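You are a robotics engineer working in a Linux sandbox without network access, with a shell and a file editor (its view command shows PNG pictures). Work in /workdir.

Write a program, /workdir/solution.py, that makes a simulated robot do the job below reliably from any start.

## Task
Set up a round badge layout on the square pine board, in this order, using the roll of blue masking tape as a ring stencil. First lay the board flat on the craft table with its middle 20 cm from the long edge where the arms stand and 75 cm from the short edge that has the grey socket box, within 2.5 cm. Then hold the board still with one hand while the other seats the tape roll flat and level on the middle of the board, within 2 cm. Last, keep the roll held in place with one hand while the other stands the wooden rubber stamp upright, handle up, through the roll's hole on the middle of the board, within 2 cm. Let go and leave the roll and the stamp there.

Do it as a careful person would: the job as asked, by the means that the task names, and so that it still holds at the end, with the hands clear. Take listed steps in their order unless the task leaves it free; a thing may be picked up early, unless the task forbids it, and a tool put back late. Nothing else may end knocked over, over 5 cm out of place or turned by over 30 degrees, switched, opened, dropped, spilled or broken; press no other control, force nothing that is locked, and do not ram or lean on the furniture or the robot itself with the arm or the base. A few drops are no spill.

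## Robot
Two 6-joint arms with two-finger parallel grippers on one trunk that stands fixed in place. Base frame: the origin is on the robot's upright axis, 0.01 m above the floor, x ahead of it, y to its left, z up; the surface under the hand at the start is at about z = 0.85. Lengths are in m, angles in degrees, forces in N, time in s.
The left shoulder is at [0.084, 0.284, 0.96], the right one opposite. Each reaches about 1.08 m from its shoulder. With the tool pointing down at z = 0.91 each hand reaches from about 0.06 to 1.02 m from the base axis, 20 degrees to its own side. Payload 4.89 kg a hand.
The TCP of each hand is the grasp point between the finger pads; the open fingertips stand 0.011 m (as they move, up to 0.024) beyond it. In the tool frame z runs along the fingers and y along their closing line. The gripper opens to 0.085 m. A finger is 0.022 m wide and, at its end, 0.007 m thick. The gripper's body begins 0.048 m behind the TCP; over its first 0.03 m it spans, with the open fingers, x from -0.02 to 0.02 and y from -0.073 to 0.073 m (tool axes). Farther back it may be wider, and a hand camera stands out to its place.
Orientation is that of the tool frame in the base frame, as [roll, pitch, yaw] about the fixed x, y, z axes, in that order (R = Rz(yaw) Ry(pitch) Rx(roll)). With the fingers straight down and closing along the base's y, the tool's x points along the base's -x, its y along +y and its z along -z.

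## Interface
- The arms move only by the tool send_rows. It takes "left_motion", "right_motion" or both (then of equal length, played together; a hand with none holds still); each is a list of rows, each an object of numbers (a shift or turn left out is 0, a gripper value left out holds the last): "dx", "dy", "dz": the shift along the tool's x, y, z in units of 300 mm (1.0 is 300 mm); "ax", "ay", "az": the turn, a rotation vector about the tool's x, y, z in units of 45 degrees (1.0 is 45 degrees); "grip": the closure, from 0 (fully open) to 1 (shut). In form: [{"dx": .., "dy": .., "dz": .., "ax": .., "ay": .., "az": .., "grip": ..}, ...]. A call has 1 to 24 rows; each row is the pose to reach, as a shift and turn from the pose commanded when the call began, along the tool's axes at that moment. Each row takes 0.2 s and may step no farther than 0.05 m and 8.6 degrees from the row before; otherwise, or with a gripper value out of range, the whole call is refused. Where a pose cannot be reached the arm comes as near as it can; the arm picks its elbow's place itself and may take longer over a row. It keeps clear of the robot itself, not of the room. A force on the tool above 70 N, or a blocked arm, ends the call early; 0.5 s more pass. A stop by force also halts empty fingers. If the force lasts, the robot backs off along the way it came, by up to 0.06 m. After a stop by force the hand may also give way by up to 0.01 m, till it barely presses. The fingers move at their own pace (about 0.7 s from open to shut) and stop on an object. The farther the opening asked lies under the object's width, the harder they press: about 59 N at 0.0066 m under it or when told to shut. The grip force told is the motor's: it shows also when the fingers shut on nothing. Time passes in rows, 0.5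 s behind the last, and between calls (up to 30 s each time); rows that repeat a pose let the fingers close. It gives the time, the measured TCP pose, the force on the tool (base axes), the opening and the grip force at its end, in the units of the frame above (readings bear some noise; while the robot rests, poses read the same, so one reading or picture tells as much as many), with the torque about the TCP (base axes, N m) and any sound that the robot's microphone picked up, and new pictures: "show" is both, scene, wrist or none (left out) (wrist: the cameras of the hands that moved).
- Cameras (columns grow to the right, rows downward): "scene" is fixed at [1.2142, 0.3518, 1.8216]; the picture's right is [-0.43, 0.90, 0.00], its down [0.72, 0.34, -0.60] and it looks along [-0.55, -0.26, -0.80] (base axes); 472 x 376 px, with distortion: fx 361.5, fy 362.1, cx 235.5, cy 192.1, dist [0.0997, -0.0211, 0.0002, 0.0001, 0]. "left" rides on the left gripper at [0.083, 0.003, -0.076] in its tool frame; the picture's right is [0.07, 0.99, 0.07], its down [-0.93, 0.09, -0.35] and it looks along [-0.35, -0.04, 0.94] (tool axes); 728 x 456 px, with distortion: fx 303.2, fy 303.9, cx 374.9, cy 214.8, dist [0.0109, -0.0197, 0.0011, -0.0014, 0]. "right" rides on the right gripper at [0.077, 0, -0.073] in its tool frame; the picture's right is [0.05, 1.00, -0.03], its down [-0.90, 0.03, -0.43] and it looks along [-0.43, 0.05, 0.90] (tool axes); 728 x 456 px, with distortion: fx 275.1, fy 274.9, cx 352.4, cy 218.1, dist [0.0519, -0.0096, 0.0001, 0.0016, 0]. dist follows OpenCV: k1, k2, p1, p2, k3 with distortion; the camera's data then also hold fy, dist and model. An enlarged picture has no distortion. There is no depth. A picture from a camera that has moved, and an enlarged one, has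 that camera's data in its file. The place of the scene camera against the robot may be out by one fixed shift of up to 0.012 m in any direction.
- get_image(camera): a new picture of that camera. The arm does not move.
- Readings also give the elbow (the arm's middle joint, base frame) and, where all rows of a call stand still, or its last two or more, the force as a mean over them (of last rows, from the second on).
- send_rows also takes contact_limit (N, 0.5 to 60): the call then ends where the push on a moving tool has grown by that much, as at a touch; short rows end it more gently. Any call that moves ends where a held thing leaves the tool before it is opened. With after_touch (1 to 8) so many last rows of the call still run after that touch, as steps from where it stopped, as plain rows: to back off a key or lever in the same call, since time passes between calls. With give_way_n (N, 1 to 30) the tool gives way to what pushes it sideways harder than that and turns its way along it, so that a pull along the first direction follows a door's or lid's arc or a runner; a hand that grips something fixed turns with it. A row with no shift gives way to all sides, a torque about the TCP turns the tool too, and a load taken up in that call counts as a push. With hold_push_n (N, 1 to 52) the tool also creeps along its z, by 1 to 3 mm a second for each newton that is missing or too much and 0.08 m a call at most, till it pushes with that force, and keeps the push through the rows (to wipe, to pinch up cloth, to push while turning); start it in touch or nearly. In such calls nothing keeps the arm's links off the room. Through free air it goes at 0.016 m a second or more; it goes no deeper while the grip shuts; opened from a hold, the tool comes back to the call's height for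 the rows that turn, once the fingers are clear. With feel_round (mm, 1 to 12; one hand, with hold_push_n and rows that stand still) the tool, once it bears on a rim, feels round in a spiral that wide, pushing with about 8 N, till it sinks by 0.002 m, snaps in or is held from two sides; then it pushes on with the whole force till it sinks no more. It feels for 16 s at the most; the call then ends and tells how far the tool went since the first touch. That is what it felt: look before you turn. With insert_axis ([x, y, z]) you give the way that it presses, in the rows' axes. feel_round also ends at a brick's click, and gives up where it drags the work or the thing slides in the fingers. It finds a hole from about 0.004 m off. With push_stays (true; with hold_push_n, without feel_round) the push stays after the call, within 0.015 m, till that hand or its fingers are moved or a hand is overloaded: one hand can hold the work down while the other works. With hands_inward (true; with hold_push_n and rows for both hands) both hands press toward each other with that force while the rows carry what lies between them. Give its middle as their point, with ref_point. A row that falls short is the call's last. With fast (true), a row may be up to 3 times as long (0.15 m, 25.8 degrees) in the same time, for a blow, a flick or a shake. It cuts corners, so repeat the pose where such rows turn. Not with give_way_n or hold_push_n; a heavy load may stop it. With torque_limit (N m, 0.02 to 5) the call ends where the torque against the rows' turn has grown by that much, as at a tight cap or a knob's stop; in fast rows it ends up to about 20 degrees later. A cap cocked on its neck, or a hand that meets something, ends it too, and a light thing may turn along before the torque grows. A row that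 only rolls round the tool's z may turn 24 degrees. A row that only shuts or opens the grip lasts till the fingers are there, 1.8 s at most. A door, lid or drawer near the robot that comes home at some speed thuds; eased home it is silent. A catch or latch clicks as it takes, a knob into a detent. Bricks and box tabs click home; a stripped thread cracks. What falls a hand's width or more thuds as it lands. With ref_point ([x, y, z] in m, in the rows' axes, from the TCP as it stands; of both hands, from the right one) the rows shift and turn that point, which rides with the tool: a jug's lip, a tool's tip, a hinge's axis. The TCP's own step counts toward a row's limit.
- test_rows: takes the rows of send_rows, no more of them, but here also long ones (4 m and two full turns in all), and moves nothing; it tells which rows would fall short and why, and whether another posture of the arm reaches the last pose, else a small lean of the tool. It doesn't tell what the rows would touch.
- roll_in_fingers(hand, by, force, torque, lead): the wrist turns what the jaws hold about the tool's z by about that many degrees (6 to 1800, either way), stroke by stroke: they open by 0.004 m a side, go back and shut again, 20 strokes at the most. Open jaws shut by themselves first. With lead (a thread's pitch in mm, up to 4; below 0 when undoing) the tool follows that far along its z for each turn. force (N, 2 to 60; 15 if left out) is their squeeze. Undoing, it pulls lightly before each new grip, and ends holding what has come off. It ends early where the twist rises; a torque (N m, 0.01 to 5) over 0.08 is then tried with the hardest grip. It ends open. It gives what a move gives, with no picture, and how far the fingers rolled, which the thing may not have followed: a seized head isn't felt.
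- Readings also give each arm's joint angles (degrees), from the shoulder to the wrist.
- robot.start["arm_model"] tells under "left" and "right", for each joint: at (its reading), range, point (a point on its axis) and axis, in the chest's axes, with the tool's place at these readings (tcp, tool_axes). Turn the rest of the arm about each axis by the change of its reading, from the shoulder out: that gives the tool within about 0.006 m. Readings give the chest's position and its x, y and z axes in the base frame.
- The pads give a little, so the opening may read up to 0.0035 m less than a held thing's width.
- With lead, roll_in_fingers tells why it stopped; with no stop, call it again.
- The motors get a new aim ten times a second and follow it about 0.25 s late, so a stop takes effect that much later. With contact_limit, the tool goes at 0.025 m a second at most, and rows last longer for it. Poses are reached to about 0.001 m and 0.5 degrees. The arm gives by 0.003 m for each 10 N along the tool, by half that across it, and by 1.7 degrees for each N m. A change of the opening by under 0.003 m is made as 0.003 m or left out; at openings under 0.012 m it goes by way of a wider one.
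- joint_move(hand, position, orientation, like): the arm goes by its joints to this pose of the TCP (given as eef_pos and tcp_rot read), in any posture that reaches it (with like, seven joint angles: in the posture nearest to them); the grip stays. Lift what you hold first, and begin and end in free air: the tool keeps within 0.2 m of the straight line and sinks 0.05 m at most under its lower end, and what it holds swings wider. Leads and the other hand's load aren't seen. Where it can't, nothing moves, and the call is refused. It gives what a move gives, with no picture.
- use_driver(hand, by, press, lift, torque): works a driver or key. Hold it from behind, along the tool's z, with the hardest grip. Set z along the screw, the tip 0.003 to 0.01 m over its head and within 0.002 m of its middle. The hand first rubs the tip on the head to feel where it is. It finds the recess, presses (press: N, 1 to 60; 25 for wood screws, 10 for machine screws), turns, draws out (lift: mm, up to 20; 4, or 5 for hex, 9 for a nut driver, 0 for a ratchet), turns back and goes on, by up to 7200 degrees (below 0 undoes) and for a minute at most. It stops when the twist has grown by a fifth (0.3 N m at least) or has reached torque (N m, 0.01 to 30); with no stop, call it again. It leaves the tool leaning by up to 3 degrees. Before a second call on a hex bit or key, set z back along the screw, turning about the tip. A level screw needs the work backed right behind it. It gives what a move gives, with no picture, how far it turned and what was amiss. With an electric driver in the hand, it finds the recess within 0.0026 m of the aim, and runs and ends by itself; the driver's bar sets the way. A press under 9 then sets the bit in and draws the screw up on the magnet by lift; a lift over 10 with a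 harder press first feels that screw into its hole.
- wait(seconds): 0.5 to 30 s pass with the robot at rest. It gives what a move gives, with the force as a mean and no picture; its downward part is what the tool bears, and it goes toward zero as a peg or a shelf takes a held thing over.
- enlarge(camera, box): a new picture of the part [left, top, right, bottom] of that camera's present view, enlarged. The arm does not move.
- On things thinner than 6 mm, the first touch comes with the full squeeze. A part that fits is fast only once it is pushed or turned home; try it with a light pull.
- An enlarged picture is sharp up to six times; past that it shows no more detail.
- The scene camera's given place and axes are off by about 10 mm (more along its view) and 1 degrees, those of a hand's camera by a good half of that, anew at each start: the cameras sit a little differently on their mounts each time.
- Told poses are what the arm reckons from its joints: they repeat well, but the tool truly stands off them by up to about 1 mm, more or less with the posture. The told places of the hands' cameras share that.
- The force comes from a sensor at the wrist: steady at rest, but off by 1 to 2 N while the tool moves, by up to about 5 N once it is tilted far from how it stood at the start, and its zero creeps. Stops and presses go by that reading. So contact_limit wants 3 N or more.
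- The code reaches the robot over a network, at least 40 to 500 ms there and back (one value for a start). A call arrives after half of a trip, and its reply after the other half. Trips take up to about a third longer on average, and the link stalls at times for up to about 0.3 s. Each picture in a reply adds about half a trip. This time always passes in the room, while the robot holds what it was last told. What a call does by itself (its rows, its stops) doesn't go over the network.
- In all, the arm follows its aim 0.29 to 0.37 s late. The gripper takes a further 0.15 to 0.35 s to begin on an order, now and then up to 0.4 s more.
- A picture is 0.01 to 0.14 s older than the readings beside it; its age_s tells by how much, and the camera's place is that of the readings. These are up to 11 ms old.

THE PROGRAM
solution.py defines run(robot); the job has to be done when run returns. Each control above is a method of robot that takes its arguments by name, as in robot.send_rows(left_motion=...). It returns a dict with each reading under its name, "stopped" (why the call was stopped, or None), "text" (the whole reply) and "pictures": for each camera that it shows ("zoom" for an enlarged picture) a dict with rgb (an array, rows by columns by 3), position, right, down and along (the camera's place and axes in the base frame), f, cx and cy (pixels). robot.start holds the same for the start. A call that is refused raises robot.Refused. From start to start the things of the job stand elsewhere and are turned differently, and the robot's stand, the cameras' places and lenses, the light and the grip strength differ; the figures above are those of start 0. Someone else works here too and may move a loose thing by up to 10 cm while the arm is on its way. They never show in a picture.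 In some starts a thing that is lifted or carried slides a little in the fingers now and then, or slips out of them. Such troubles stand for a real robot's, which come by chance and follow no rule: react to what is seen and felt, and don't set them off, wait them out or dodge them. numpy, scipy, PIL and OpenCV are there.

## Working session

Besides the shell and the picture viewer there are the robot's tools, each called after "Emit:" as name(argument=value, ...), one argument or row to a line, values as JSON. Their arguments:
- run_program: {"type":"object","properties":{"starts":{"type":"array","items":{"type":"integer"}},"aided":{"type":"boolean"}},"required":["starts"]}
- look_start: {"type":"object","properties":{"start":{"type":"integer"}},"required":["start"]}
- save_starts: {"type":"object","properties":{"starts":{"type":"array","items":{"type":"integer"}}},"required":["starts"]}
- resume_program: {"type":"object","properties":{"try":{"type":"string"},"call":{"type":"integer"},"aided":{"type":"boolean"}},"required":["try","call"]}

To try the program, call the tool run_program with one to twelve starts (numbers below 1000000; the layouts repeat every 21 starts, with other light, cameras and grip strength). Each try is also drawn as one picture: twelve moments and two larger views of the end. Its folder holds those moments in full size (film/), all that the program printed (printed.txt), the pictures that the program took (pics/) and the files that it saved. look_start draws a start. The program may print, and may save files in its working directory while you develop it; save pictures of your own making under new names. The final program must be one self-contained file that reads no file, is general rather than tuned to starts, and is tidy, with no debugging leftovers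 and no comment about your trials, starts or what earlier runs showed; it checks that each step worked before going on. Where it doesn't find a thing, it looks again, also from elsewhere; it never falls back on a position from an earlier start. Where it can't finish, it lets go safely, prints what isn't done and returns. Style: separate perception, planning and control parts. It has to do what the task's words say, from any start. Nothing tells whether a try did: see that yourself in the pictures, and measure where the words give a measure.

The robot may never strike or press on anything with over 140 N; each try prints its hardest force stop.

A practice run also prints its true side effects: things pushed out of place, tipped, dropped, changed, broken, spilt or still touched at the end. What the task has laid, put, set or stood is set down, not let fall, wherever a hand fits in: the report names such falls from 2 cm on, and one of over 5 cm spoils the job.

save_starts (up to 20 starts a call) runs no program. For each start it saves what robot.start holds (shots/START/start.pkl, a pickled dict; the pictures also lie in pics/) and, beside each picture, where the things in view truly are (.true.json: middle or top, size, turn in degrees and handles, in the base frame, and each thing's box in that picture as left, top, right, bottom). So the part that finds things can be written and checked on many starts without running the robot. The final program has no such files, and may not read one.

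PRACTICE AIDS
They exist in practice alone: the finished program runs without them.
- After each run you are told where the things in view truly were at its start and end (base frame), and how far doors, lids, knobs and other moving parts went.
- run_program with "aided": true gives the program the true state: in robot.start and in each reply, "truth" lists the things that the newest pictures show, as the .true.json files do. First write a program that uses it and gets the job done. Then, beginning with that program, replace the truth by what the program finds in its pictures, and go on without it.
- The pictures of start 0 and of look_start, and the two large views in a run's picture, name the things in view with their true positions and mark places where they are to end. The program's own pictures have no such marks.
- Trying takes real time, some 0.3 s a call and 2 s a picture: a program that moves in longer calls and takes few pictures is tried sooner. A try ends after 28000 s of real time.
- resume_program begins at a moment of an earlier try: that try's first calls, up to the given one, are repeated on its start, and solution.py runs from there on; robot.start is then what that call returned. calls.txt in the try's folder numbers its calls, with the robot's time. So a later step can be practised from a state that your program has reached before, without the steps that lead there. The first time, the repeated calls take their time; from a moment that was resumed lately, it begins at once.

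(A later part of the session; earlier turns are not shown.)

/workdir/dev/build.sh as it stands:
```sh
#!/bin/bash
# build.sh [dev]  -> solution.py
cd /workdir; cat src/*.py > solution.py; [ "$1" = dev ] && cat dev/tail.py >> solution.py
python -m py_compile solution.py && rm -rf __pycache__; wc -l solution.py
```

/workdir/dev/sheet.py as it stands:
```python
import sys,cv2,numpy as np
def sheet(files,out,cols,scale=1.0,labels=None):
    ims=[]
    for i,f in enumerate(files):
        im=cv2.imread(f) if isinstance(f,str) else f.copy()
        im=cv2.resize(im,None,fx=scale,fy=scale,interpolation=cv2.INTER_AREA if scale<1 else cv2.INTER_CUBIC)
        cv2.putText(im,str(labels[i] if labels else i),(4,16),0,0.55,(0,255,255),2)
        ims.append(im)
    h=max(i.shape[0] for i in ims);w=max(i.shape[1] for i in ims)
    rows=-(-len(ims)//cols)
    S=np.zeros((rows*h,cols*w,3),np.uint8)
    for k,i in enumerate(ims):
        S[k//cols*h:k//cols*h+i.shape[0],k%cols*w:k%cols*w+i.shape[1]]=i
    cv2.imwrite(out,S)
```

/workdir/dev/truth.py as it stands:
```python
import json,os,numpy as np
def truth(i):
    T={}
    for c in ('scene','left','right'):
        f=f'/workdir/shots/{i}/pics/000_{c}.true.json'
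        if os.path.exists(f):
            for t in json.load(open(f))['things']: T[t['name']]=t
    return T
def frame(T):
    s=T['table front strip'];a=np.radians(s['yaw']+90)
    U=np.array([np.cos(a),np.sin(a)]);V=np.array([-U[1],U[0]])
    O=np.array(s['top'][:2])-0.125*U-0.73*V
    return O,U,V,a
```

View /workdir/runs/029_start173/film.png

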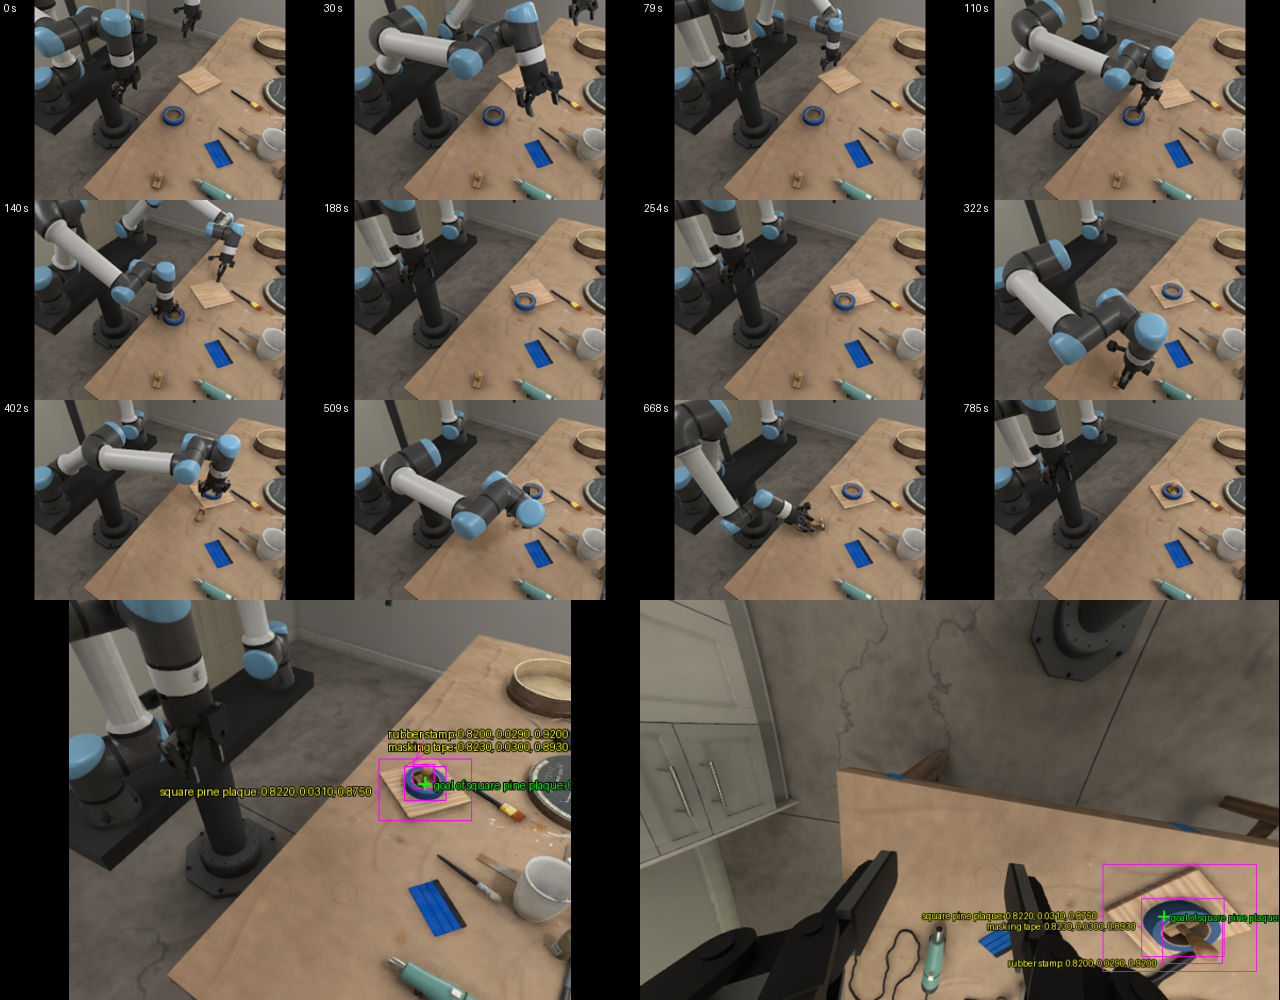

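View /workdir/runs/029_start172/film.png

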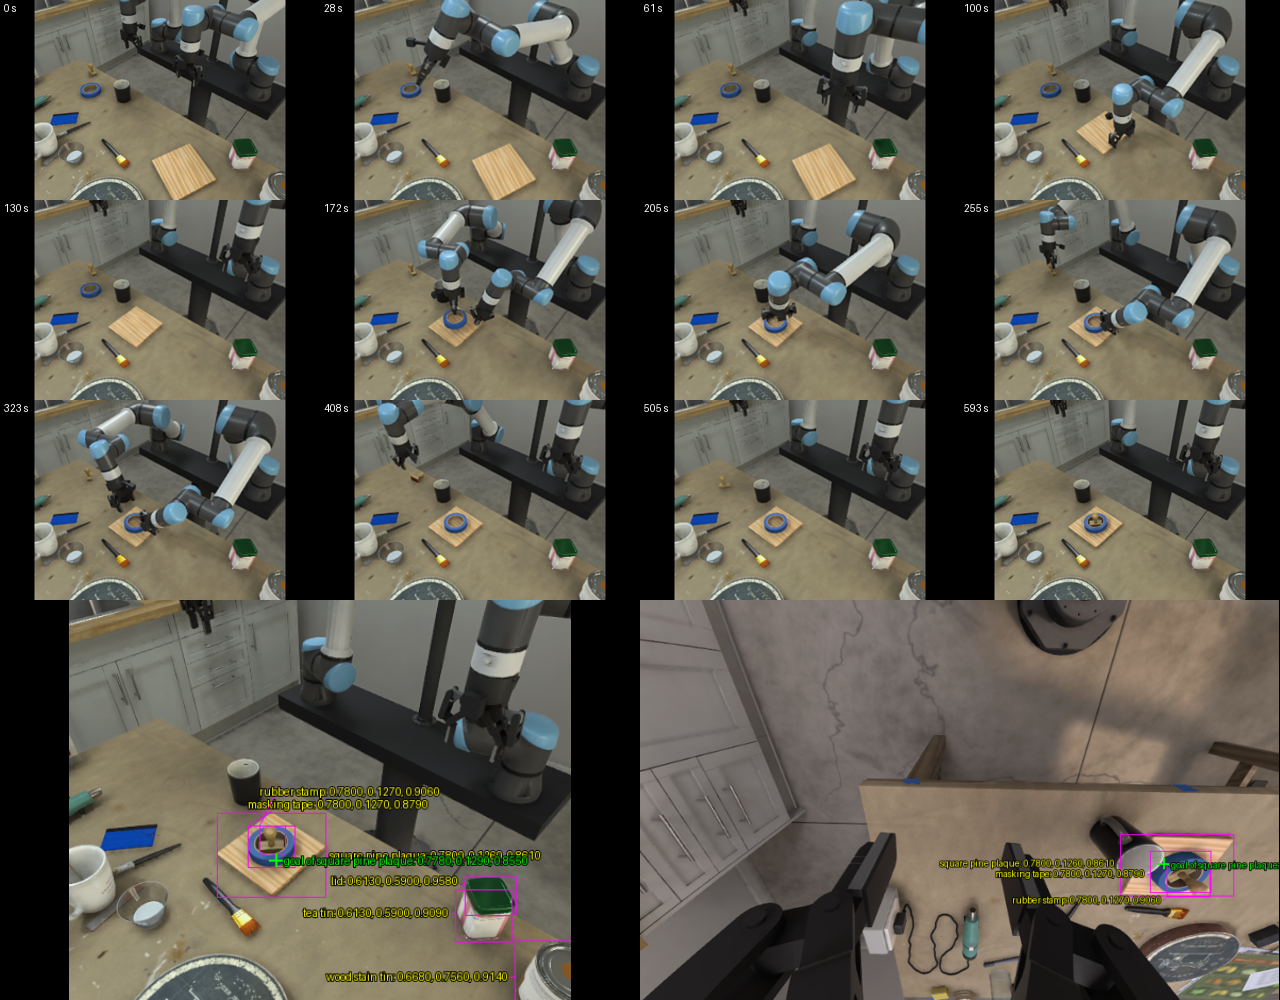

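Emit:
run_program(
  starts=[179,180,181,182,183,184,185,186,187,188],
  aided=false,
)

```text
start 179: the program ran to its end; ended at 270 s after 111 calls; force stops 0; side effects: none; picture: runs/030_start179/film.png
truly, at the start (base frame, m): square pine plaque middle [0.737, 0.461, 0.867], turned 74.0 degrees; table front strip top [0.693, 0.051, 0.861], turned -87.0 degrees; masking tape middle [0.647, -0.177, 0.873], turned -35.0 degrees; rubber stamp middle [0.659, -0.488, 0.9], turned -80.0 degrees; glue stick middle [0.675, -0.341, 0.909], turned 170.0 degrees; ink bottle cap middle [0.831, -0.187, 0.985], turned -76.0 degrees; black ink bottle middle [0.831, -0.187, 0.925], turned -76.0 degrees; dark blue felt squeegee middle [0.975, -0.226, 0.863], turned -67.0 degrees
truly, at the end (base frame, m): square pine plaque middle [0.773, 0.076, 0.867], turned 110.0 degrees; table front strip top [0.693, 0.051, 0.861], turned -87.0 degrees; masking tape middle [0.775, 0.076, 0.885], turned -35.0 degrees; rubber stamp middle [0.774, 0.075, 0.912], turned -39.0 degrees; glue stick middle [0.675, -0.341, 0.909], turned 170.0 degrees
truly, parts that move: heat tool switch slides from 0 (shut) to 9 (open) mm: 0 at the start, 0 to 0 on the way, 0 at the end
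Done: the board is on its mark, with the tape roll and the stamp on its middle.

start 180: the program ran to its end; ended at 388 s after 151 calls; force stops 0; side effects: glue brush was pushed out of place; picture: runs/030_start180/film.png
truly, at the start (base frame, m): 
truly, at the end (base frame, m): square pine plaque middle [0.783, 0.058, 0.874], turned -149.0 degrees; table front strip top [0.706, 0.042, 0.868], turned -92.0 degrees; masking tape middle [0.783, 0.059, 0.893], turned 1.0 degrees; rubber stamp middle [0.783, 0.059, 0.919], turned -40.0 degrees; lid middle [0.671, -0.602, 0.981], turned 164.0 degrees; tea tin middle [0.671, -0.602, 0.927], turned 164.0 degrees; wood stain tin middle [0.76, 0.683, 0.927], turned -16.0 degrees
truly, parts that move: heat tool switch slides from 0 (shut) to 9 (open) mm: 0 at the start, 0 to 0 on the way, 0 at the end
Done: the board is on its mark, with the tape roll and the stamp on its middle.

start 181: the program ran to its end; ended at 309 s after 120 calls; force stops 0; side effects: none; picture: runs/030_start181/film.png
truly, at the start (base frame, m): square pine plaque middle [0.66, 0.316, 0.867], turned -18.0 degrees; table front strip top [0.675, 0.035, 0.861], turned -92.0 degrees; masking tape middle [0.668, -0.182, 0.874], turned -88.0 degrees; rubber stamp middle [0.632, -0.331, 0.9], turned -104.0 degrees; wood stain tin middle [0.606, -0.558, 0.92], turned 152.0 degrees; dark blue felt squeegee middle [0.88, -0.261, 0.864], turned 16.0 degrees; glue stick middle [0.724, 0.496, 0.91], turned -164.0 degrees; ink bottle cap middle [0.886, 0.386, 0.985], turned 107.0 degrees
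truly, at the end (base frame, m): square pine plaque middle [0.751, 0.05, 0.867], turned -6.0 degrees; table front strip top [0.675, 0.035, 0.861], turned -92.0 degrees; masking tape middle [0.749, 0.048, 0.886], turned -88.0 degrees; rubber stamp middle [0.748, 0.048, 0.912], turned -50.0 degrees; wood stain tin middle [0.606, -0.558, 0.92], turned 152.0 degrees; glue stick middle [0.724, 0.496, 0.91], turned -164.0 degrees; ink bottle cap middle [0.886, 0.386, 0.985], turned 107.0 degrees
truly, parts that move: heat tool switch slides from 0 (shut) to 9 (open) mm: 0 at the start, 0 to 0 on the way, 0 at the end
Done: the board is on its mark, with the tape roll and the stamp on its middle.

start 182: the program ran to its end; ended at 354 s after 139 calls; force stops 0; side effects: none; picture: runs/030_start182/film.png
truly, at the start (base frame, m): square pine plaque middle [0.717, 0.204, 0.866], turned -141.0 degrees; table front strip top [0.747, 0.08, 0.86], turned -83.0 degrees; masking tape middle [0.736, -0.226, 0.872], turned 14.0 degrees; rubber stamp middle [0.863, -0.441, 0.899], turned -79.0 degrees; stain bottle nozzle cap middle [0.649, 0.455, 1.036], turned -80.0 degrees; brown stain squeeze bottle middle [0.645, 0.454, 0.94], turned -80.0 degrees; glue stick middle [0.884, -0.296, 0.908], turned 47.0 degrees; glue bottle nozzle cap middle [0.906, -0.137, 1.062], turned -80.0 degrees; big white glue bottle middle [0.906, -0.137, 0.954], turned -80.0 degrees
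truly, at the end (base frame, m): square pine plaque middle [0.814, 0.101, 0.866], turned -133.0 degrees; table front strip top [0.747, 0.08, 0.86], turned -83.0 degrees; masking tape middle [0.814, 0.098, 0.884], turned 17.0 degrees; rubber stamp middle [0.814, 0.098, 0.911], turned -50.0 degrees; stain bottle nozzle cap middle [0.649, 0.455, 1.036], turned -80.0 degrees; brown stain squeeze bottle middle [0.645, 0.454, 0.94], turned -80.0 degrees
truly, parts that move: heat tool switch slides from 0 (shut) to 9 (open) mm: 0 at the start, 0 to 0 on the way, 0 at the end
Done: the board is on its mark, with the tape roll and the stamp on its middle.

start 183: the program ran to its end; ended at 376 s after 141 calls; force stops 0; side effects: none; picture: runs/030_start183/film.png
truly, at the start (base frame, m): square pine plaque middle [0.639, 0.294, 0.858], turned 89.0 degrees; table front strip top [0.68, -0.011, 0.852], turned -89.0 degrees; masking tape middle [0.657, -0.409, 0.865], turned -41.0 degrees; rubber stamp middle [0.657, -0.536, 0.891], turned -91.0 degrees; ink bottle cap middle [0.653, -0.204, 0.976], turned -39.0 degrees; black ink bottle middle [0.653, -0.204, 0.916], turned -39.0 degrees; wide flat glue brush middle [0.865, 0.119, 0.858], turned -2.0 degrees; dark blue felt squeegee middle [0.871, -0.269, 0.855], turned -128.0 degrees
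truly, at the end (base frame, m): square pine plaque middle [0.753, 0.006, 0.858], turned 84.0 degrees; table front strip top [0.68, -0.011, 0.852], turned -89.0 degrees; masking tape middle [0.753, 0.005, 0.877], turned -41.0 degrees; rubber stamp middle [0.753, 0.006, 0.903], turned -41.0 degrees; wood stain tin middle [0.681, 0.534, 0.911], turned 162.0 degrees; ink bottle cap middle [0.653, -0.204, 0.976], turned -39.0 degrees; black ink bottle middle [0.653, -0.204, 0.916], turned -39.0 degrees; lid middle [0.89, 0.428, 0.96], turned 112.0 degrees
truly, parts that move: heat tool switch slides from 0 (shut) to 9 (open) mm: 0 at the start, 0 to 0 on the way, 0 at the end
Done: the board is on its mark, with the tape roll and the stamp on its middle.

start 184: the program ran to its end; ended at 270 s after 106 calls; force stops 0; side effects: none; picture: runs/030_start184/film.png
truly, at the start (base frame, m): square pine plaque middle [0.636, 0.289, 0.863], turned 4.0 degrees; table front strip top [0.672, 0.043, 0.857], turned -92.0 degrees; masking tape middle [0.771, -0.279, 0.87], turned 13.0 degrees; rubber stamp middle [0.612, -0.203, 0.896], turned -92.0 degrees; lid middle [0.913, 0.358, 0.963], turned 119.0 degrees
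truly, at the end (base frame, m): square pine plaque middle [0.748, 0.059, 0.863], turned 35.0 degrees; table front strip top [0.672, 0.043, 0.857], turned -92.0 degrees; masking tape middle [0.748, 0.058, 0.882], turned 12.0 degrees; rubber stamp middle [0.747, 0.057, 0.908], turned -40.0 degrees
truly, parts that move: heat tool switch slides from 0 (shut) to 9 (open) mm: 0 at the start, 0 to 0 on the way, 0 at the end
Done: the board is on its mark, with the tape roll and the stamp on its middle.

start 185: the program ran to its end; ended at 452 s after 176 calls; force stops 0; side effects: none; picture: runs/030_start185/film.png
truly, at the start (base frame, m): square pine plaque middle [0.81, 0.286, 0.872], turned -121.0 degrees; table front strip top [0.737, -0.054, 0.866], turned -93.0 degrees; masking tape middle [0.676, -0.467, 0.878], turned -86.0 degrees; rubber stamp middle [0.804, -0.52, 0.905], turned -78.0 degrees; ink bottle cap middle [0.815, -0.367, 0.99], turned -80.0 degrees; black ink bottle middle [0.815, -0.367, 0.93], turned -80.0 degrees
truly, at the end (base frame, m): square pine plaque middle [0.805, -0.04, 0.872], turned -90.0 degrees; table front strip top [0.737, -0.054, 0.866], turned -93.0 degrees; masking tape middle [0.804, -0.041, 0.89], turned -85.0 degrees; rubber stamp middle [0.805, -0.039, 0.917], turned -40.0 degrees; ink bottle cap middle [0.815, -0.367, 0.99], turned -80.0 degrees; black ink bottle middle [0.815, -0.367, 0.93], turned -80.0 degrees
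truly, parts that move: heat tool switch slides from 0 (shut) to 9 (open) mm: 0 at the start, 0 to 0 on the way, 0 at the end
Setback: stopped in row 4 (right hand): the held thing left the tool; the commanded pose is now the measured one.
Done: the board is on its mark, with the tape roll and the stamp on its middle.

start 186: the program ran to its end; ended at 253 s after 106 calls; force stops 0; side effects: none; picture: runs/030_start186/film.png
truly, at the start (base frame, m): square pine plaque middle [0.721, 0.126, 0.871], turned -100.0 degrees; table front strip top [0.695, -0.078, 0.865], turned -96.0 degrees; masking tape middle [0.673, -0.31, 0.877], turned -21.0 degrees; rubber stamp middle [0.569, -0.601, 0.904], turned -94.0 degrees; dark blue felt squeegee middle [0.868, -0.369, 0.867], turned -147.0 degrees
truly, at the end (base frame, m): square pine plaque middle [0.759, -0.072, 0.871], turned -73.0 degrees; table front strip top [0.695, -0.078, 0.865], turned -96.0 degrees; masking tape middle [0.757, -0.071, 0.889], turned -18.0 degrees; rubber stamp middle [0.759, -0.074, 0.916], turned -47.0 degrees
truly, parts that move: heat tool switch slides from 0 (shut) to 9 (open) mm: 0 at the start, 0 to 0 on the way, 0 at the end
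Done: the board is on its mark, with the tape roll and the stamp on its middle.

start 187: the program ran to its end; ended at 336 s after 132 calls; force stops 0; side effects: none; picture: runs/030_start187/film.png
truly, at the start (base frame, m): square pine plaque middle [0.76, 0.29, 0.861], turned -39.0 degrees; table front strip top [0.754, 0.016, 0.855], turned -94.0 degrees; masking tape middle [0.709, -0.372, 0.867], turned -72.0 degrees; rubber stamp middle [0.714, -0.515, 0.894], turned -82.0 degrees; ink bottle cap middle [0.772, -0.173, 0.979], turned 120.0 degrees; black ink bottle middle [0.772, -0.173, 0.919], turned 120.0 degrees; heat tool plug middle [0.923, -0.67, 0.927], turned 176.0 degrees
truly, at the end (base frame, m): square pine plaque middle [0.839, 0.034, 0.861], turned -64.0 degrees; table front strip top [0.754, 0.016, 0.855], turned -94.0 degrees; masking tape middle [0.837, 0.035, 0.879], turned -69.0 degrees; rubber stamp middle [0.838, 0.036, 0.906], turned -40.0 degrees; ink bottle cap middle [0.772, -0.173, 0.979], turned 120.0 degrees
truly, parts that move: heat tool switch slides from 0 (shut) to 9 (open) mm: 0 at the start, 0 to 0 on the way, 0 at the end
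Done: the board is on its mark, with the tape roll and the stamp on its middle.

start 188: the program ran to its end; ended at 282 s after 111 calls; force stops 0; side effects: none; picture: runs/030_start188/film.png
truly, at the start (base frame, m): square pine plaque middle [0.726, 0.434, 0.872], turned 178.0 degrees; table front strip top [0.667, 0.04, 0.866], turned -91.0 degrees; masking tape middle [0.594, -0.316, 0.878], turned -39.0 degrees; rubber stamp middle [0.751, -0.409, 0.905], turned -97.0 degrees; glue bottle nozzle cap middle [0.759, -0.191, 1.068], turned 41.0 degrees; big white glue bottle middle [0.759, -0.191, 0.96], turned 41.0 degrees; wide flat glue brush middle [0.892, 0.126, 0.872], turned 70.0 degrees
truly, at the end (base frame, m): square pine plaque middle [0.742, 0.056, 0.872], turned -173.0 degrees; table front strip top [0.667, 0.04, 0.866], turned -91.0 degrees; masking tape middle [0.742, 0.054, 0.89], turned -40.0 degrees; rubber stamp middle [0.743, 0.054, 0.917], turned -70.0 degrees; lid middle [0.632, -0.623, 0.968], turned -178.0 degrees; tea tin middle [0.632, -0.623, 0.92], turned -178.0 degrees; glue bottle nozzle cap middle [0.759, -0.191, 1.068], turned 41.0 degrees; big white glue bottle middle [0.759, -0.191, 0.96], turned 41.0 degrees
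truly, parts that move: heat tool switch slides from 0 (shut) to 9 (open) mm: 0 at the start, 0 to 0 on the way, 0 at the end
Done: the board is on its mark, with the tape roll and the stamp on its middle.
```

View /workdir/runs/030_start180/film.png

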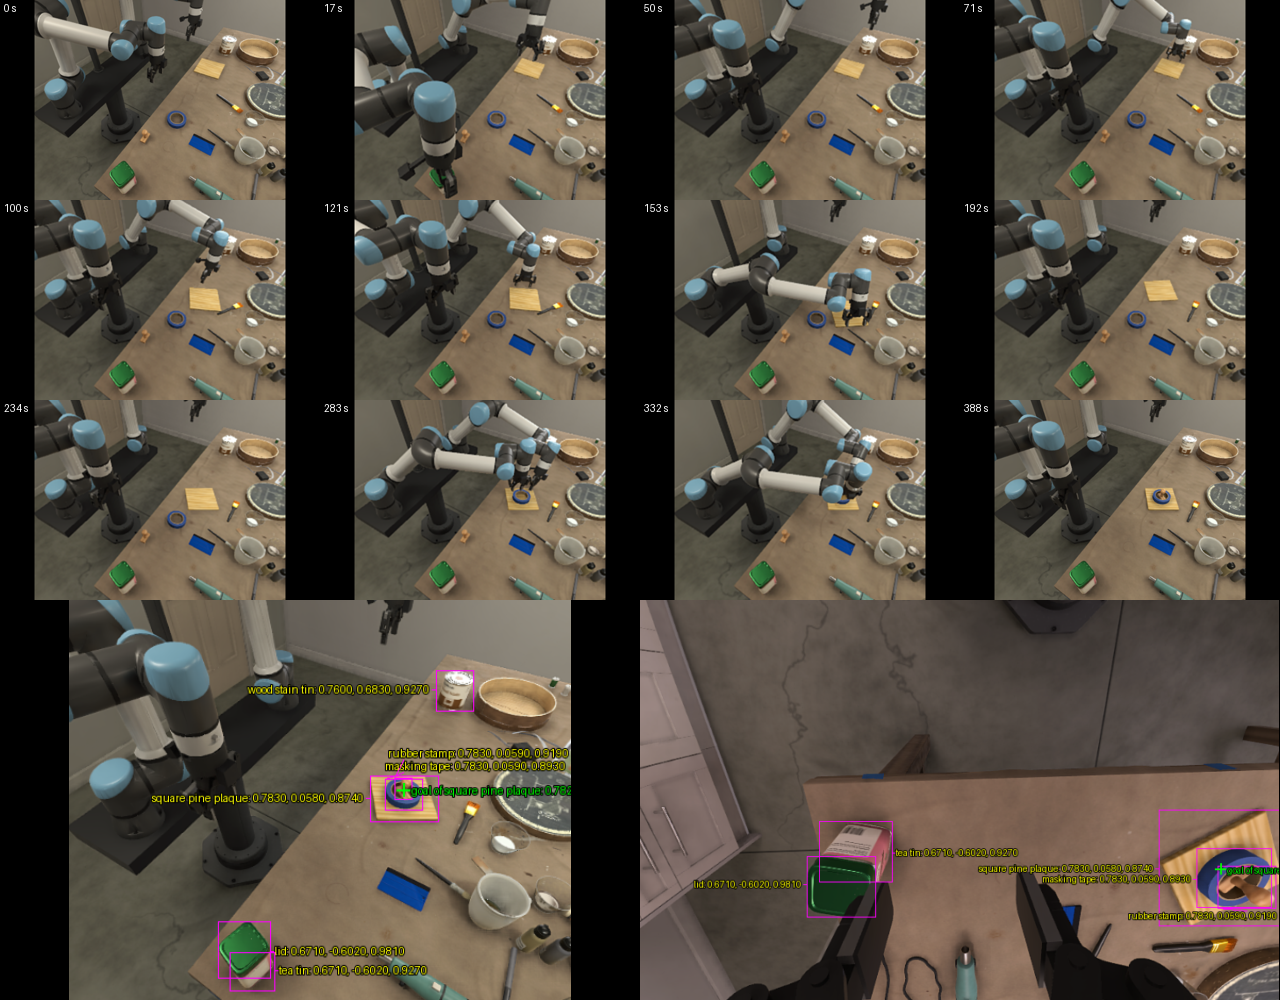

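```bash
cd /workdir && ls runs/030_start180/pics | head -120 | tr '\n' ' '; ls -d runs/*start180 runs/*start159 runs/*start138 runs/*start117 runs/*start33 runs/*start12 runs/*start54 runs/*start75 runs/*start96 2>/dev/null; cat dev/tail.py; cat dev/lib.py | head -80
```

```text
000_left.json 000_left.png 000_right.json 000_right.png 000_scene.json 000_scene.png 003_left.json 003_left.png 004_right.json 004_right.png 007_left.json 007_left.png 008_right.json 008_right.png 011_left.json 011_left.png 012_right.json 012_right.png 014_left.json 014_left.png 015_right.json 015_right.png 018_left.json 018_left.png 019_right.json 019_right.png 021_left.json 021_left.png 022_right.json 022_right.png 025_left.json 025_left.png 026_right.json 026_right.png 028_left.json 028_left.png 029_right.json 029_right.png 032_left.json 032_left.png 033_right.json 033_right.png 043_right.json 043_right.png 054_left.json 054_left.png 064_right.json 064_right.png 074_left.json 074_left.png 084_left.json 084_left.png 091_right.json 091_right.png 100_right.json 100_right.png 108_left.json 108_left.png 110_left.json 110_left.png 114_right.json 114_right.png 123_right.json 123_right.png 126_right.json 126_right.png 130_left.json 130_left.png 131_right.json 131_right.png 142_left.json 142_left.png 144_left.json 144_left.png 148_right.json 148_right.png 157_right.json 157_right.png 160_right.json 160_right.png 162_right.json 162_right.png 168_left.json 168_left.png 169_right.json 169_right.png 179_left.json 179_left.png 181_left.json 181_left.png 183_left.json 183_left.png runs/013_start12
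runs/020_start117
runs/022_start138
runs/024_start159
runs/028_start33
runs/030_start180


# ---- development only ----
import pickle as _pk, traceback as _tb, time as _tm
_L=open('log.txt','w');_V=[];_T={};_N={Board:'square pine plaque',Roll:'masking tape',Stamp:'rubber stamp'};_J=[];_C=[0];_U=[]
np.set_printoptions(suppress=True,precision=3,linewidth=200)
def _log(*a): print(*a,file=_L,flush=True)
class _R:
    def __init__(s,r): s.r=r;s.start=r.start;s.Refused=r.Refused
    def __getattr__(s,n):
        def f(**k):
            r=getattr(s.r,n)(**k);_C[0]+=1
            for t in r.get('truth') or []: _T[t['name']]=dict(t,call=_C[0])
            hs=[h for h in HANDS if h+'_motion' in k]
            if len(hs)==1:
                h=hs[0];o={a:b for a,b in k.items() if 'motion' not in a and a!='insert_axis'}
                _log(f"  #{_C[0]} t{r['time_s']} {h[0]} n{len(k[h+'_motion'])} g{k[h+'_motion'][0].get('grip','')!s:.4} {o or ''} {pose_from_reading(r,h)} w{r[h+'_width']} F{r[h+'_ft_force']} T{r[h+'_ft_torque']} oF{r[OTHER[h]+'_ft_force'][2]} {r['stopped'] or ''}")
            return r
        return f
def _err(k,q):
    t=_T.get(_N[k])
    s=f'{k.name} {q.foot} yaw {q.yaw:.0f} s{q.scale:.3f} q{q.support:.2f}'
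    if t: s+=f" T{q.tilt:.0f} err {((q.world([0,0,{Board:.006,Roll:.0125,Stamp:.039}[k]])-t['centre'])*1000).round(1)} {0 if k is Roll else wrapped(q.yaw-t['yaw'],90 if k is Board else 180):.0f}d tilt {t.get('tilt')} age {_C[0]-t['call']}"
    return s
def _wrap(c,n,after=None):
    g=getattr(c,n)
    def f(s,*a,**k):
        if not after: _log(n,*[getattr(x,'name','') for x in a])
        try: r=g(s,*a,**k)
        except Trouble as e: _log('TROUBLE in',n,e);raise
        if after: after(s,r,*a)
        return r
    setattr(c,n,f)
for _n in ('survey','lay_board','push_board','seat_roll','stand_stamp','holding','take','set_down','review','locate','park'): _wrap(Job,_n)
def _upd(s,r,k,v,*a):
    _log(f'SEE v{len(_V)-1}',_err(k,s.things[k]) if r else k.name+' NOT FOUND');_U.append((len(_V)-1,k.__name__,r,s.things[k].__dict__.copy()))
_wrap(Scene,'update',_upd)
_wrap(Scene,'confirms',lambda s,r,k,v:_log(f'CONFIRM v{len(_V)-1} {r} share {share_in_sight(s.things[k],v):.2f} fit {fit_outline(s.things[k],[v]).support:.2f}',_err(k,s.things[k])))
_wrap(Scene,'contradicts',lambda s,r,k,v:_log(f'CONTRA v{len(_V)-1}',r,_err(k,s.things[k])))
_wrap(Scene,'__init__',lambda s,r,t,th,H:(_J.append((t.__dict__.copy(),{k.__name__:q.__dict__.copy() for k,q in th.items()},H)),_log('SCENE',t,'mark',s.mark,*[_err(k,q) for k,q in th.items()])))
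_wrap(Arms,'lower',lambda s,r,*a:_log('TOUCH',r and round(r*1000,1)))
_wrap(View,'__init__',lambda s,r,p,h,pose,o:(_V.append(dict(picture=p,truth=dict(_T),call=_C[0])),setattr(s,'rec',_V[-1])))
View.__del__=lambda v:v.rec.update(hand=v.hand,pose=v.pose,opening=v.opening,place=v.place,axes=v.axes,paper=v.paper,depth=cv2.imencode(".png",np.clip(v.free_depth*250,0,255).astype("u1"))[1])
_sg=Job.sight_grasp
def _sight(s,hand,grasp):
    e=grasp.thing_at(hand.pose);g=_sg(s,hand,grasp);k=Roll if isinstance(e,Roll) else Stamp
    if 'truth' in s.arms.robot.start: s.arms.robot.get_image(camera='scene')
    q=g.thing_at(hand.pose);t=_T.get(_N[k]);m=[0,0,.0125 if k is Roll else .039]
    _G.append((len(_V)-2,k.__name__,e.__dict__.copy(),hand.name,hand.pose,t,_C[0]))
    _log(f'INHAND v{len(_V)-2} {k.name} used {g is not grasp} q{q.support:.2f} shift {((q.foot-e.foot)*1000).round(1)} tilt {q.tilt:.1f}',f"err {((q.world(m)-t['centre'])*1000).round(1)} blind {((e.world(m)-t['centre'])*1000).round(1)} truetilt {t.get('tilt')} age {_C[0]-t['call']}" if t else '')
    return g
Job.sight_grasp=_sight;_G=[]
_pr=plan_route
def plan_route(scene,hand,other,goal,handled=()):
    r=_pr(scene,hand,other,goal,handled);c=pose_cost(scene,hand,other,between(r,.01),handled)
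    if c.max()>1: _log(f'ROUTE cost {c[0]:.1f} max {c.max():.1f} end {c[-1]:.1f}')
    if len(hand.load) and length(r[0,:3]-r[-1,:3])>.02: _log(f'CARRY {r[0]} -> {r[-1]} rise {r[:,2].max()-r[[0,-1],2].max():.3f} edge {scene.table.local(r[:,:2])[:,0].min():.2f}')
    return r
_run=run
def run(robot):
    t=_tm.process_time()
    try: _run(_R(robot))
    finally:
        import gc,resource;gc.collect();_log('cpu',round(_tm.process_time()-t),'MB',resource.getrusage(0).ru_maxrss//1024)
        _pk.dump(dict(views=_V,scene=_J,updates=_U,grasps=_G,start={k:v for k,v in robot.start.items() if k!='pictures'}),open('dbg.pkl','wb'))
import glob,pickle,sys,time
sys.path.insert(0,'/workdir/dev')
for f in sorted(glob.glob('/workdir/src/*.py')): exec(compile(open(f).read(),f,'exec'))
from truth import truth,frame
from sheet import sheet
np.set_printoptions(suppress=True,precision=4,linewidth=200)
def tr(i):
    T={}
    for k in range(i%21+84,-1,-21):
        if k<100: T.update(truth(k))
    return T
def load_survey(i):
    R=pickle.load(open(sorted(glob.glob(f'/workdir/runs/*_start{i}/survey.pkl'))[-1],'rb'))
    return {h:[View(r['pictures'][h],h,pose_from_reading(r,h),r[h+'_width']) for r in R if h in r['pictures']] for h in HANDS}
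def cal_survey(i):
    V=load_survey(i);M,P=pickle.load(open(f'/workdir/dev/cal{i}.pkl','rb'))
    for h in HANDS:
        for v in V[h]: v.correct(M[h])
    return V,P
def overlay(q,v,half=None,size=260):
    c=v.project(q.world([0,0,.03 if isinstance(q,Stamp) else .01]))[0]
    half=half or (q.radius+.025)*v.focal[0]/length(q.foot-v.place)*1.2
    k=size/2/half;M=np.array([[k,0,size/2-k*c[0]],[0,k,size/2-k*c[1]]],float)
    im=v.rgb[...,::-1].copy();im[v.free_depth<length(q.foot-v.place)*.8,0]=120
    im=cv2.warpAffine(im,M,(size,size),flags=cv2.INTER_CUBIC)
    p,n,o,s=measure_edges(q,v,.003)
    for a,oo,ss in zip(v.project(p)[0]@M[:,:2]+M[:,2],o,s):
        cv2.circle(im,tuple(a.round().astype(int)),1,(0,0,255) if ss<.6 else (0,255,0) if abs(oo)<.002 else (255,0,255),-1)
    return im
def start_view(i,h):
    d=pickle.load(open(f'/workdir/shots/{i}/start.pkl','rb'));T=tr(i)
    v=View(d['pictures'][h],h,pose_from_reading(d,h),.085);O,U,W,a=frame(T);tb=Table(O,np.degrees(a),T['table front strip']['top'][2])
    balance(v,at_height(tb.place(plane_grid((.02,.02),(.3,1.4),.01)),tb.z));return v,tb,T
ALL=[0,1,2,3,4,5,6,7,8,9,10,11,12,14,15,17,19,20,28,37,39,42,43,53,55,71,88]
def load_scene(i):
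    tb,th,c=pickle.load(open(f'/workdir/dev/scene{i}.pkl','rb'))
    st=pickle.load(open(f'/workdir/shots/{i}/start.pkl','rb'))
    return Scene(tb,th,c),{h:Hand(h,ArmModel(st,h),PARKED[h],.085,NO_LOAD) for h in HANDS}
class Top:
    def __init__(s,sc,k=420,lo=(.45,-.7),hi=(1.1,.75)):
        s.k=k;s.lo=np.array(lo);g=plane_grid(lo,hi,1/k);H=((sc.distances==0)*(np.arange(sc.distances.shape[2])+1)*.01).max(-1)
        ix=((g-WORKSPACE[0])/MAP_CELL).round().astype(int);H=H[ix[...,0],ix[...,1]]
        s.im=cv2.applyColorMap((H/.26*255).astype('u1'),cv2.COLORMAP_TURBO);s.im[H==0]=255;s.im[(sc.table.local(g)<0).any(-1)]=225
    def px(s,p): return ((np.asarray(p)[...,:2]-s.lo)*s.k)[...,::-1].round().astype(np.int32)
    def line(s,p,c,t=1): cv2.polylines(s.im,[s.px(p)],False,c,t)
    def ball(s,p,r,c): cv2.circle(s.im,tuple(int(v) for v in s.px(p)),int(r*s.k),c,1)
    def thing(s,q,c):
        if isinstance(q,Board): s.line(q.world(at_height(q.corners,0)),c)
        elif isinstance(q,Roll): s.ball(q.xy,.056,c);s.ball(q.xy,.038,c)
        else: s.line(q.world(at_height(np.sign(Board.corners)*BLOCK_HALF,0)),c)
    def hand(s,h,pose,c):
        C,R=h.balls(pose)
        for p,r in list(zip(C[0],R))[:30]: s.ball(p,r,c)
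def dbg(run):
    D=pickle.load(open(f'/workdir/runs/{run}/dbg.pkl','rb'))
    def view(k):
        d=D['views'][k];v=View(d['picture'],d['hand'],d['pose'],d['opening']);v.place,v.axes=d['place'],d['axes']
        if d['paper'] is not None: v.balance(d['paper'])
        z=cv2.imdecode(d['depth'],0) if 'depth' in d else 255-255*np.unpackbits(d['hidden'],axis=1)[:,:v.rgb.shape[1]];v.free_depth=np.float32(np.where(z==255,np.inf,z/250));v.truth=d['truth'];v.call=d['call'];return v
    D['view']=view;return D
def ends(run):
    f=cv2.imread(f'/workdir/runs/{run}/film.png');return f[600:]
def dbg_scene(D):
    t,th,H=D['scene'][0];return Scene(Table(**t),{globals()[k]:globals()[k](**q) for k,q in th.items()},H),{h:Hand(h,ArmModel(D['start'],h),PARKED[h],.085,NO_LOAD) for h in HANDS}
def show(items,size=300,cols=6):
    """items: (run, view, kind, [half]) -> crop with the scene's thing at that time"""
    ims=[];C={}
    for r,k,n,*half in items:
        D=C.setdefault(r,None) or dbg(r);C[r]=D;U=[u for u in D['updates'] if u[1]==n and u[0]<=k];G=[g for g in D['grasps'] if g[0] in (k,k-1) and g[1]==n]
        q=globals()[n](**(G[0][2] if G and not any(u[0]==k for u in U) else U[-1][3]));v=D['view'](k)
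        ims.append(overlay(q,v,size=size,half=half[0] if half else None))
    sheet(ims,'/workdir/view/a.png',cols,1,[f'{i[0][9:]}:{i[1]}' for i in items])
```

```bash
cd /workdir && cp solution.py dev/final_v4.py && dev/build.sh dev && python3 - <<'E'
import sys; sys.path.insert(0,'/workdir/dev')
import cv2
from sheet import sheet
R='/workdir/runs/030_start180/pics/'
n=['011_left','043_right','054_left','064_right','074_left','084_left']
sheet([cv2.imread(R+k+'.png') for k in n],'/workdir/view/a.png',2,0.9,n)
E
```

```text
1897 solution.py
```

View /workdir/view/a.png

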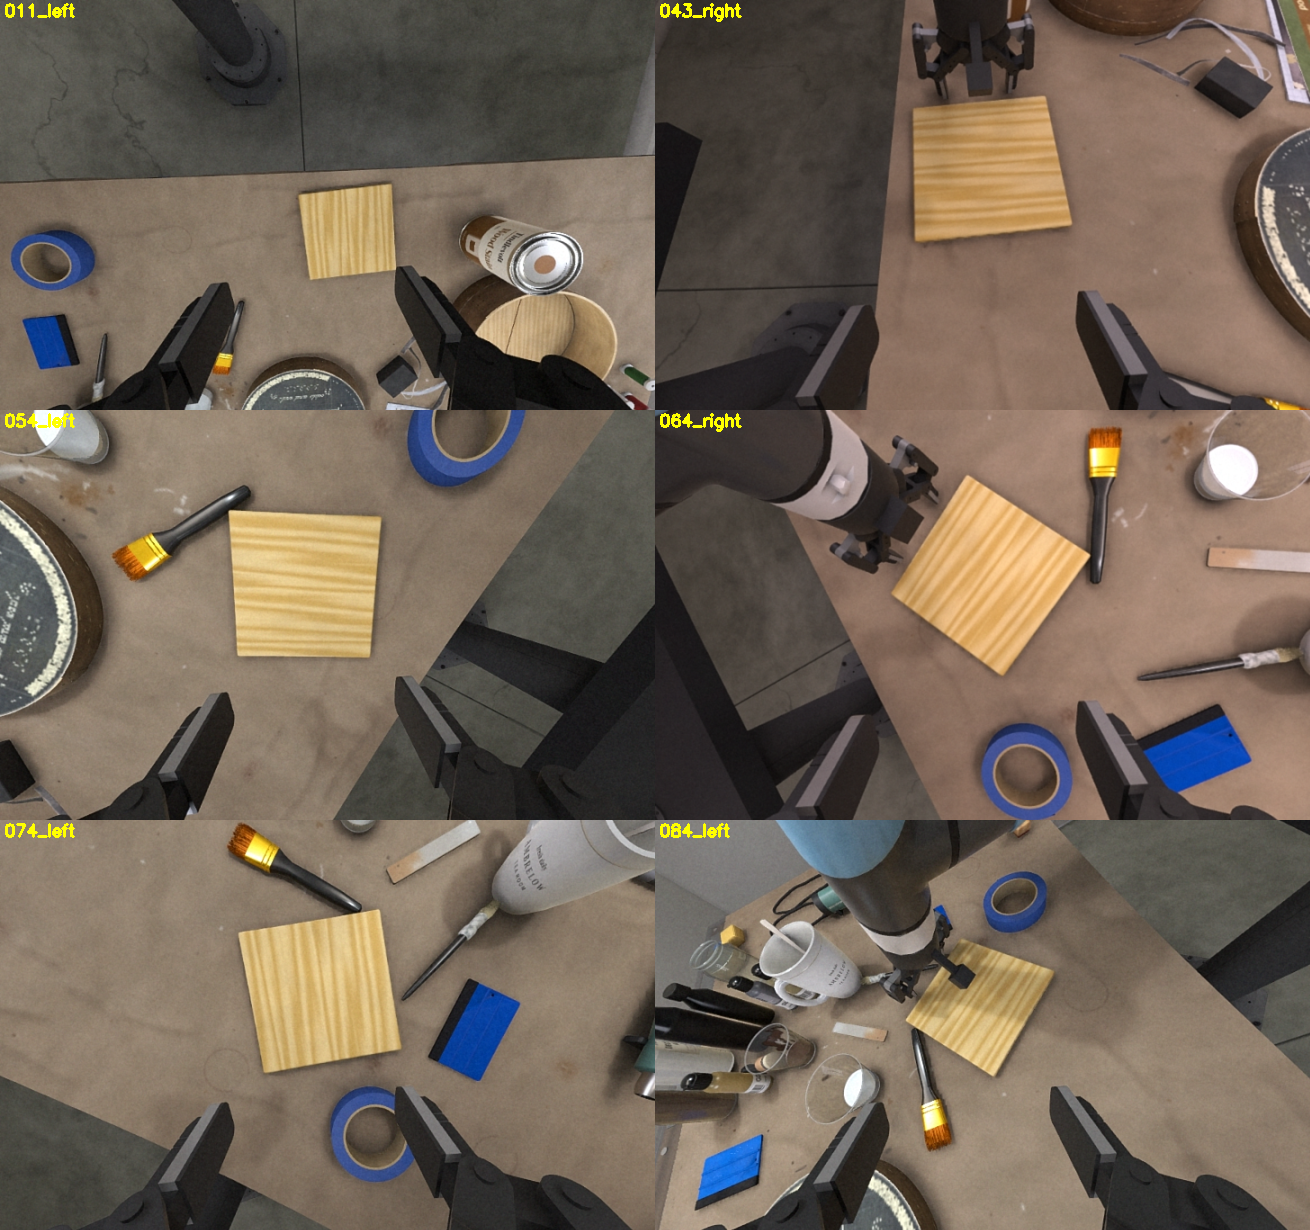

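Emit:
run_program(
  starts=[180],
  aided=true,
)

```text
start 180: the program ran to its end; ended at 394 s after 156 calls; force stops 0; side effects: none; picture: runs/031_start180/film.png
truly, at the start (base frame, m): 
truly, at the end (base frame, m): square pine plaque middle [0.783, 0.057, 0.874], turned -150.0 degrees; table front strip top [0.706, 0.042, 0.868], turned -92.0 degrees; masking tape middle [0.782, 0.058, 0.893], turned 4.0 degrees; rubber stamp middle [0.783, 0.059, 0.919], turned -40.0 degrees; lid middle [0.671, -0.602, 0.981], turned 164.0 degrees; tea tin middle [0.671, -0.602, 0.927], turned 164.0 degrees; wood stain tin middle [0.76, 0.683, 0.927], turned -16.0 degrees
truly, parts that move: heat tool switch slides from 0 (shut) to 9 (open) mm: 0 at the start, 0 to 0 on the way, 0 at the end
Done: the board is on its mark, with the tape roll and the stamp on its middle.
```

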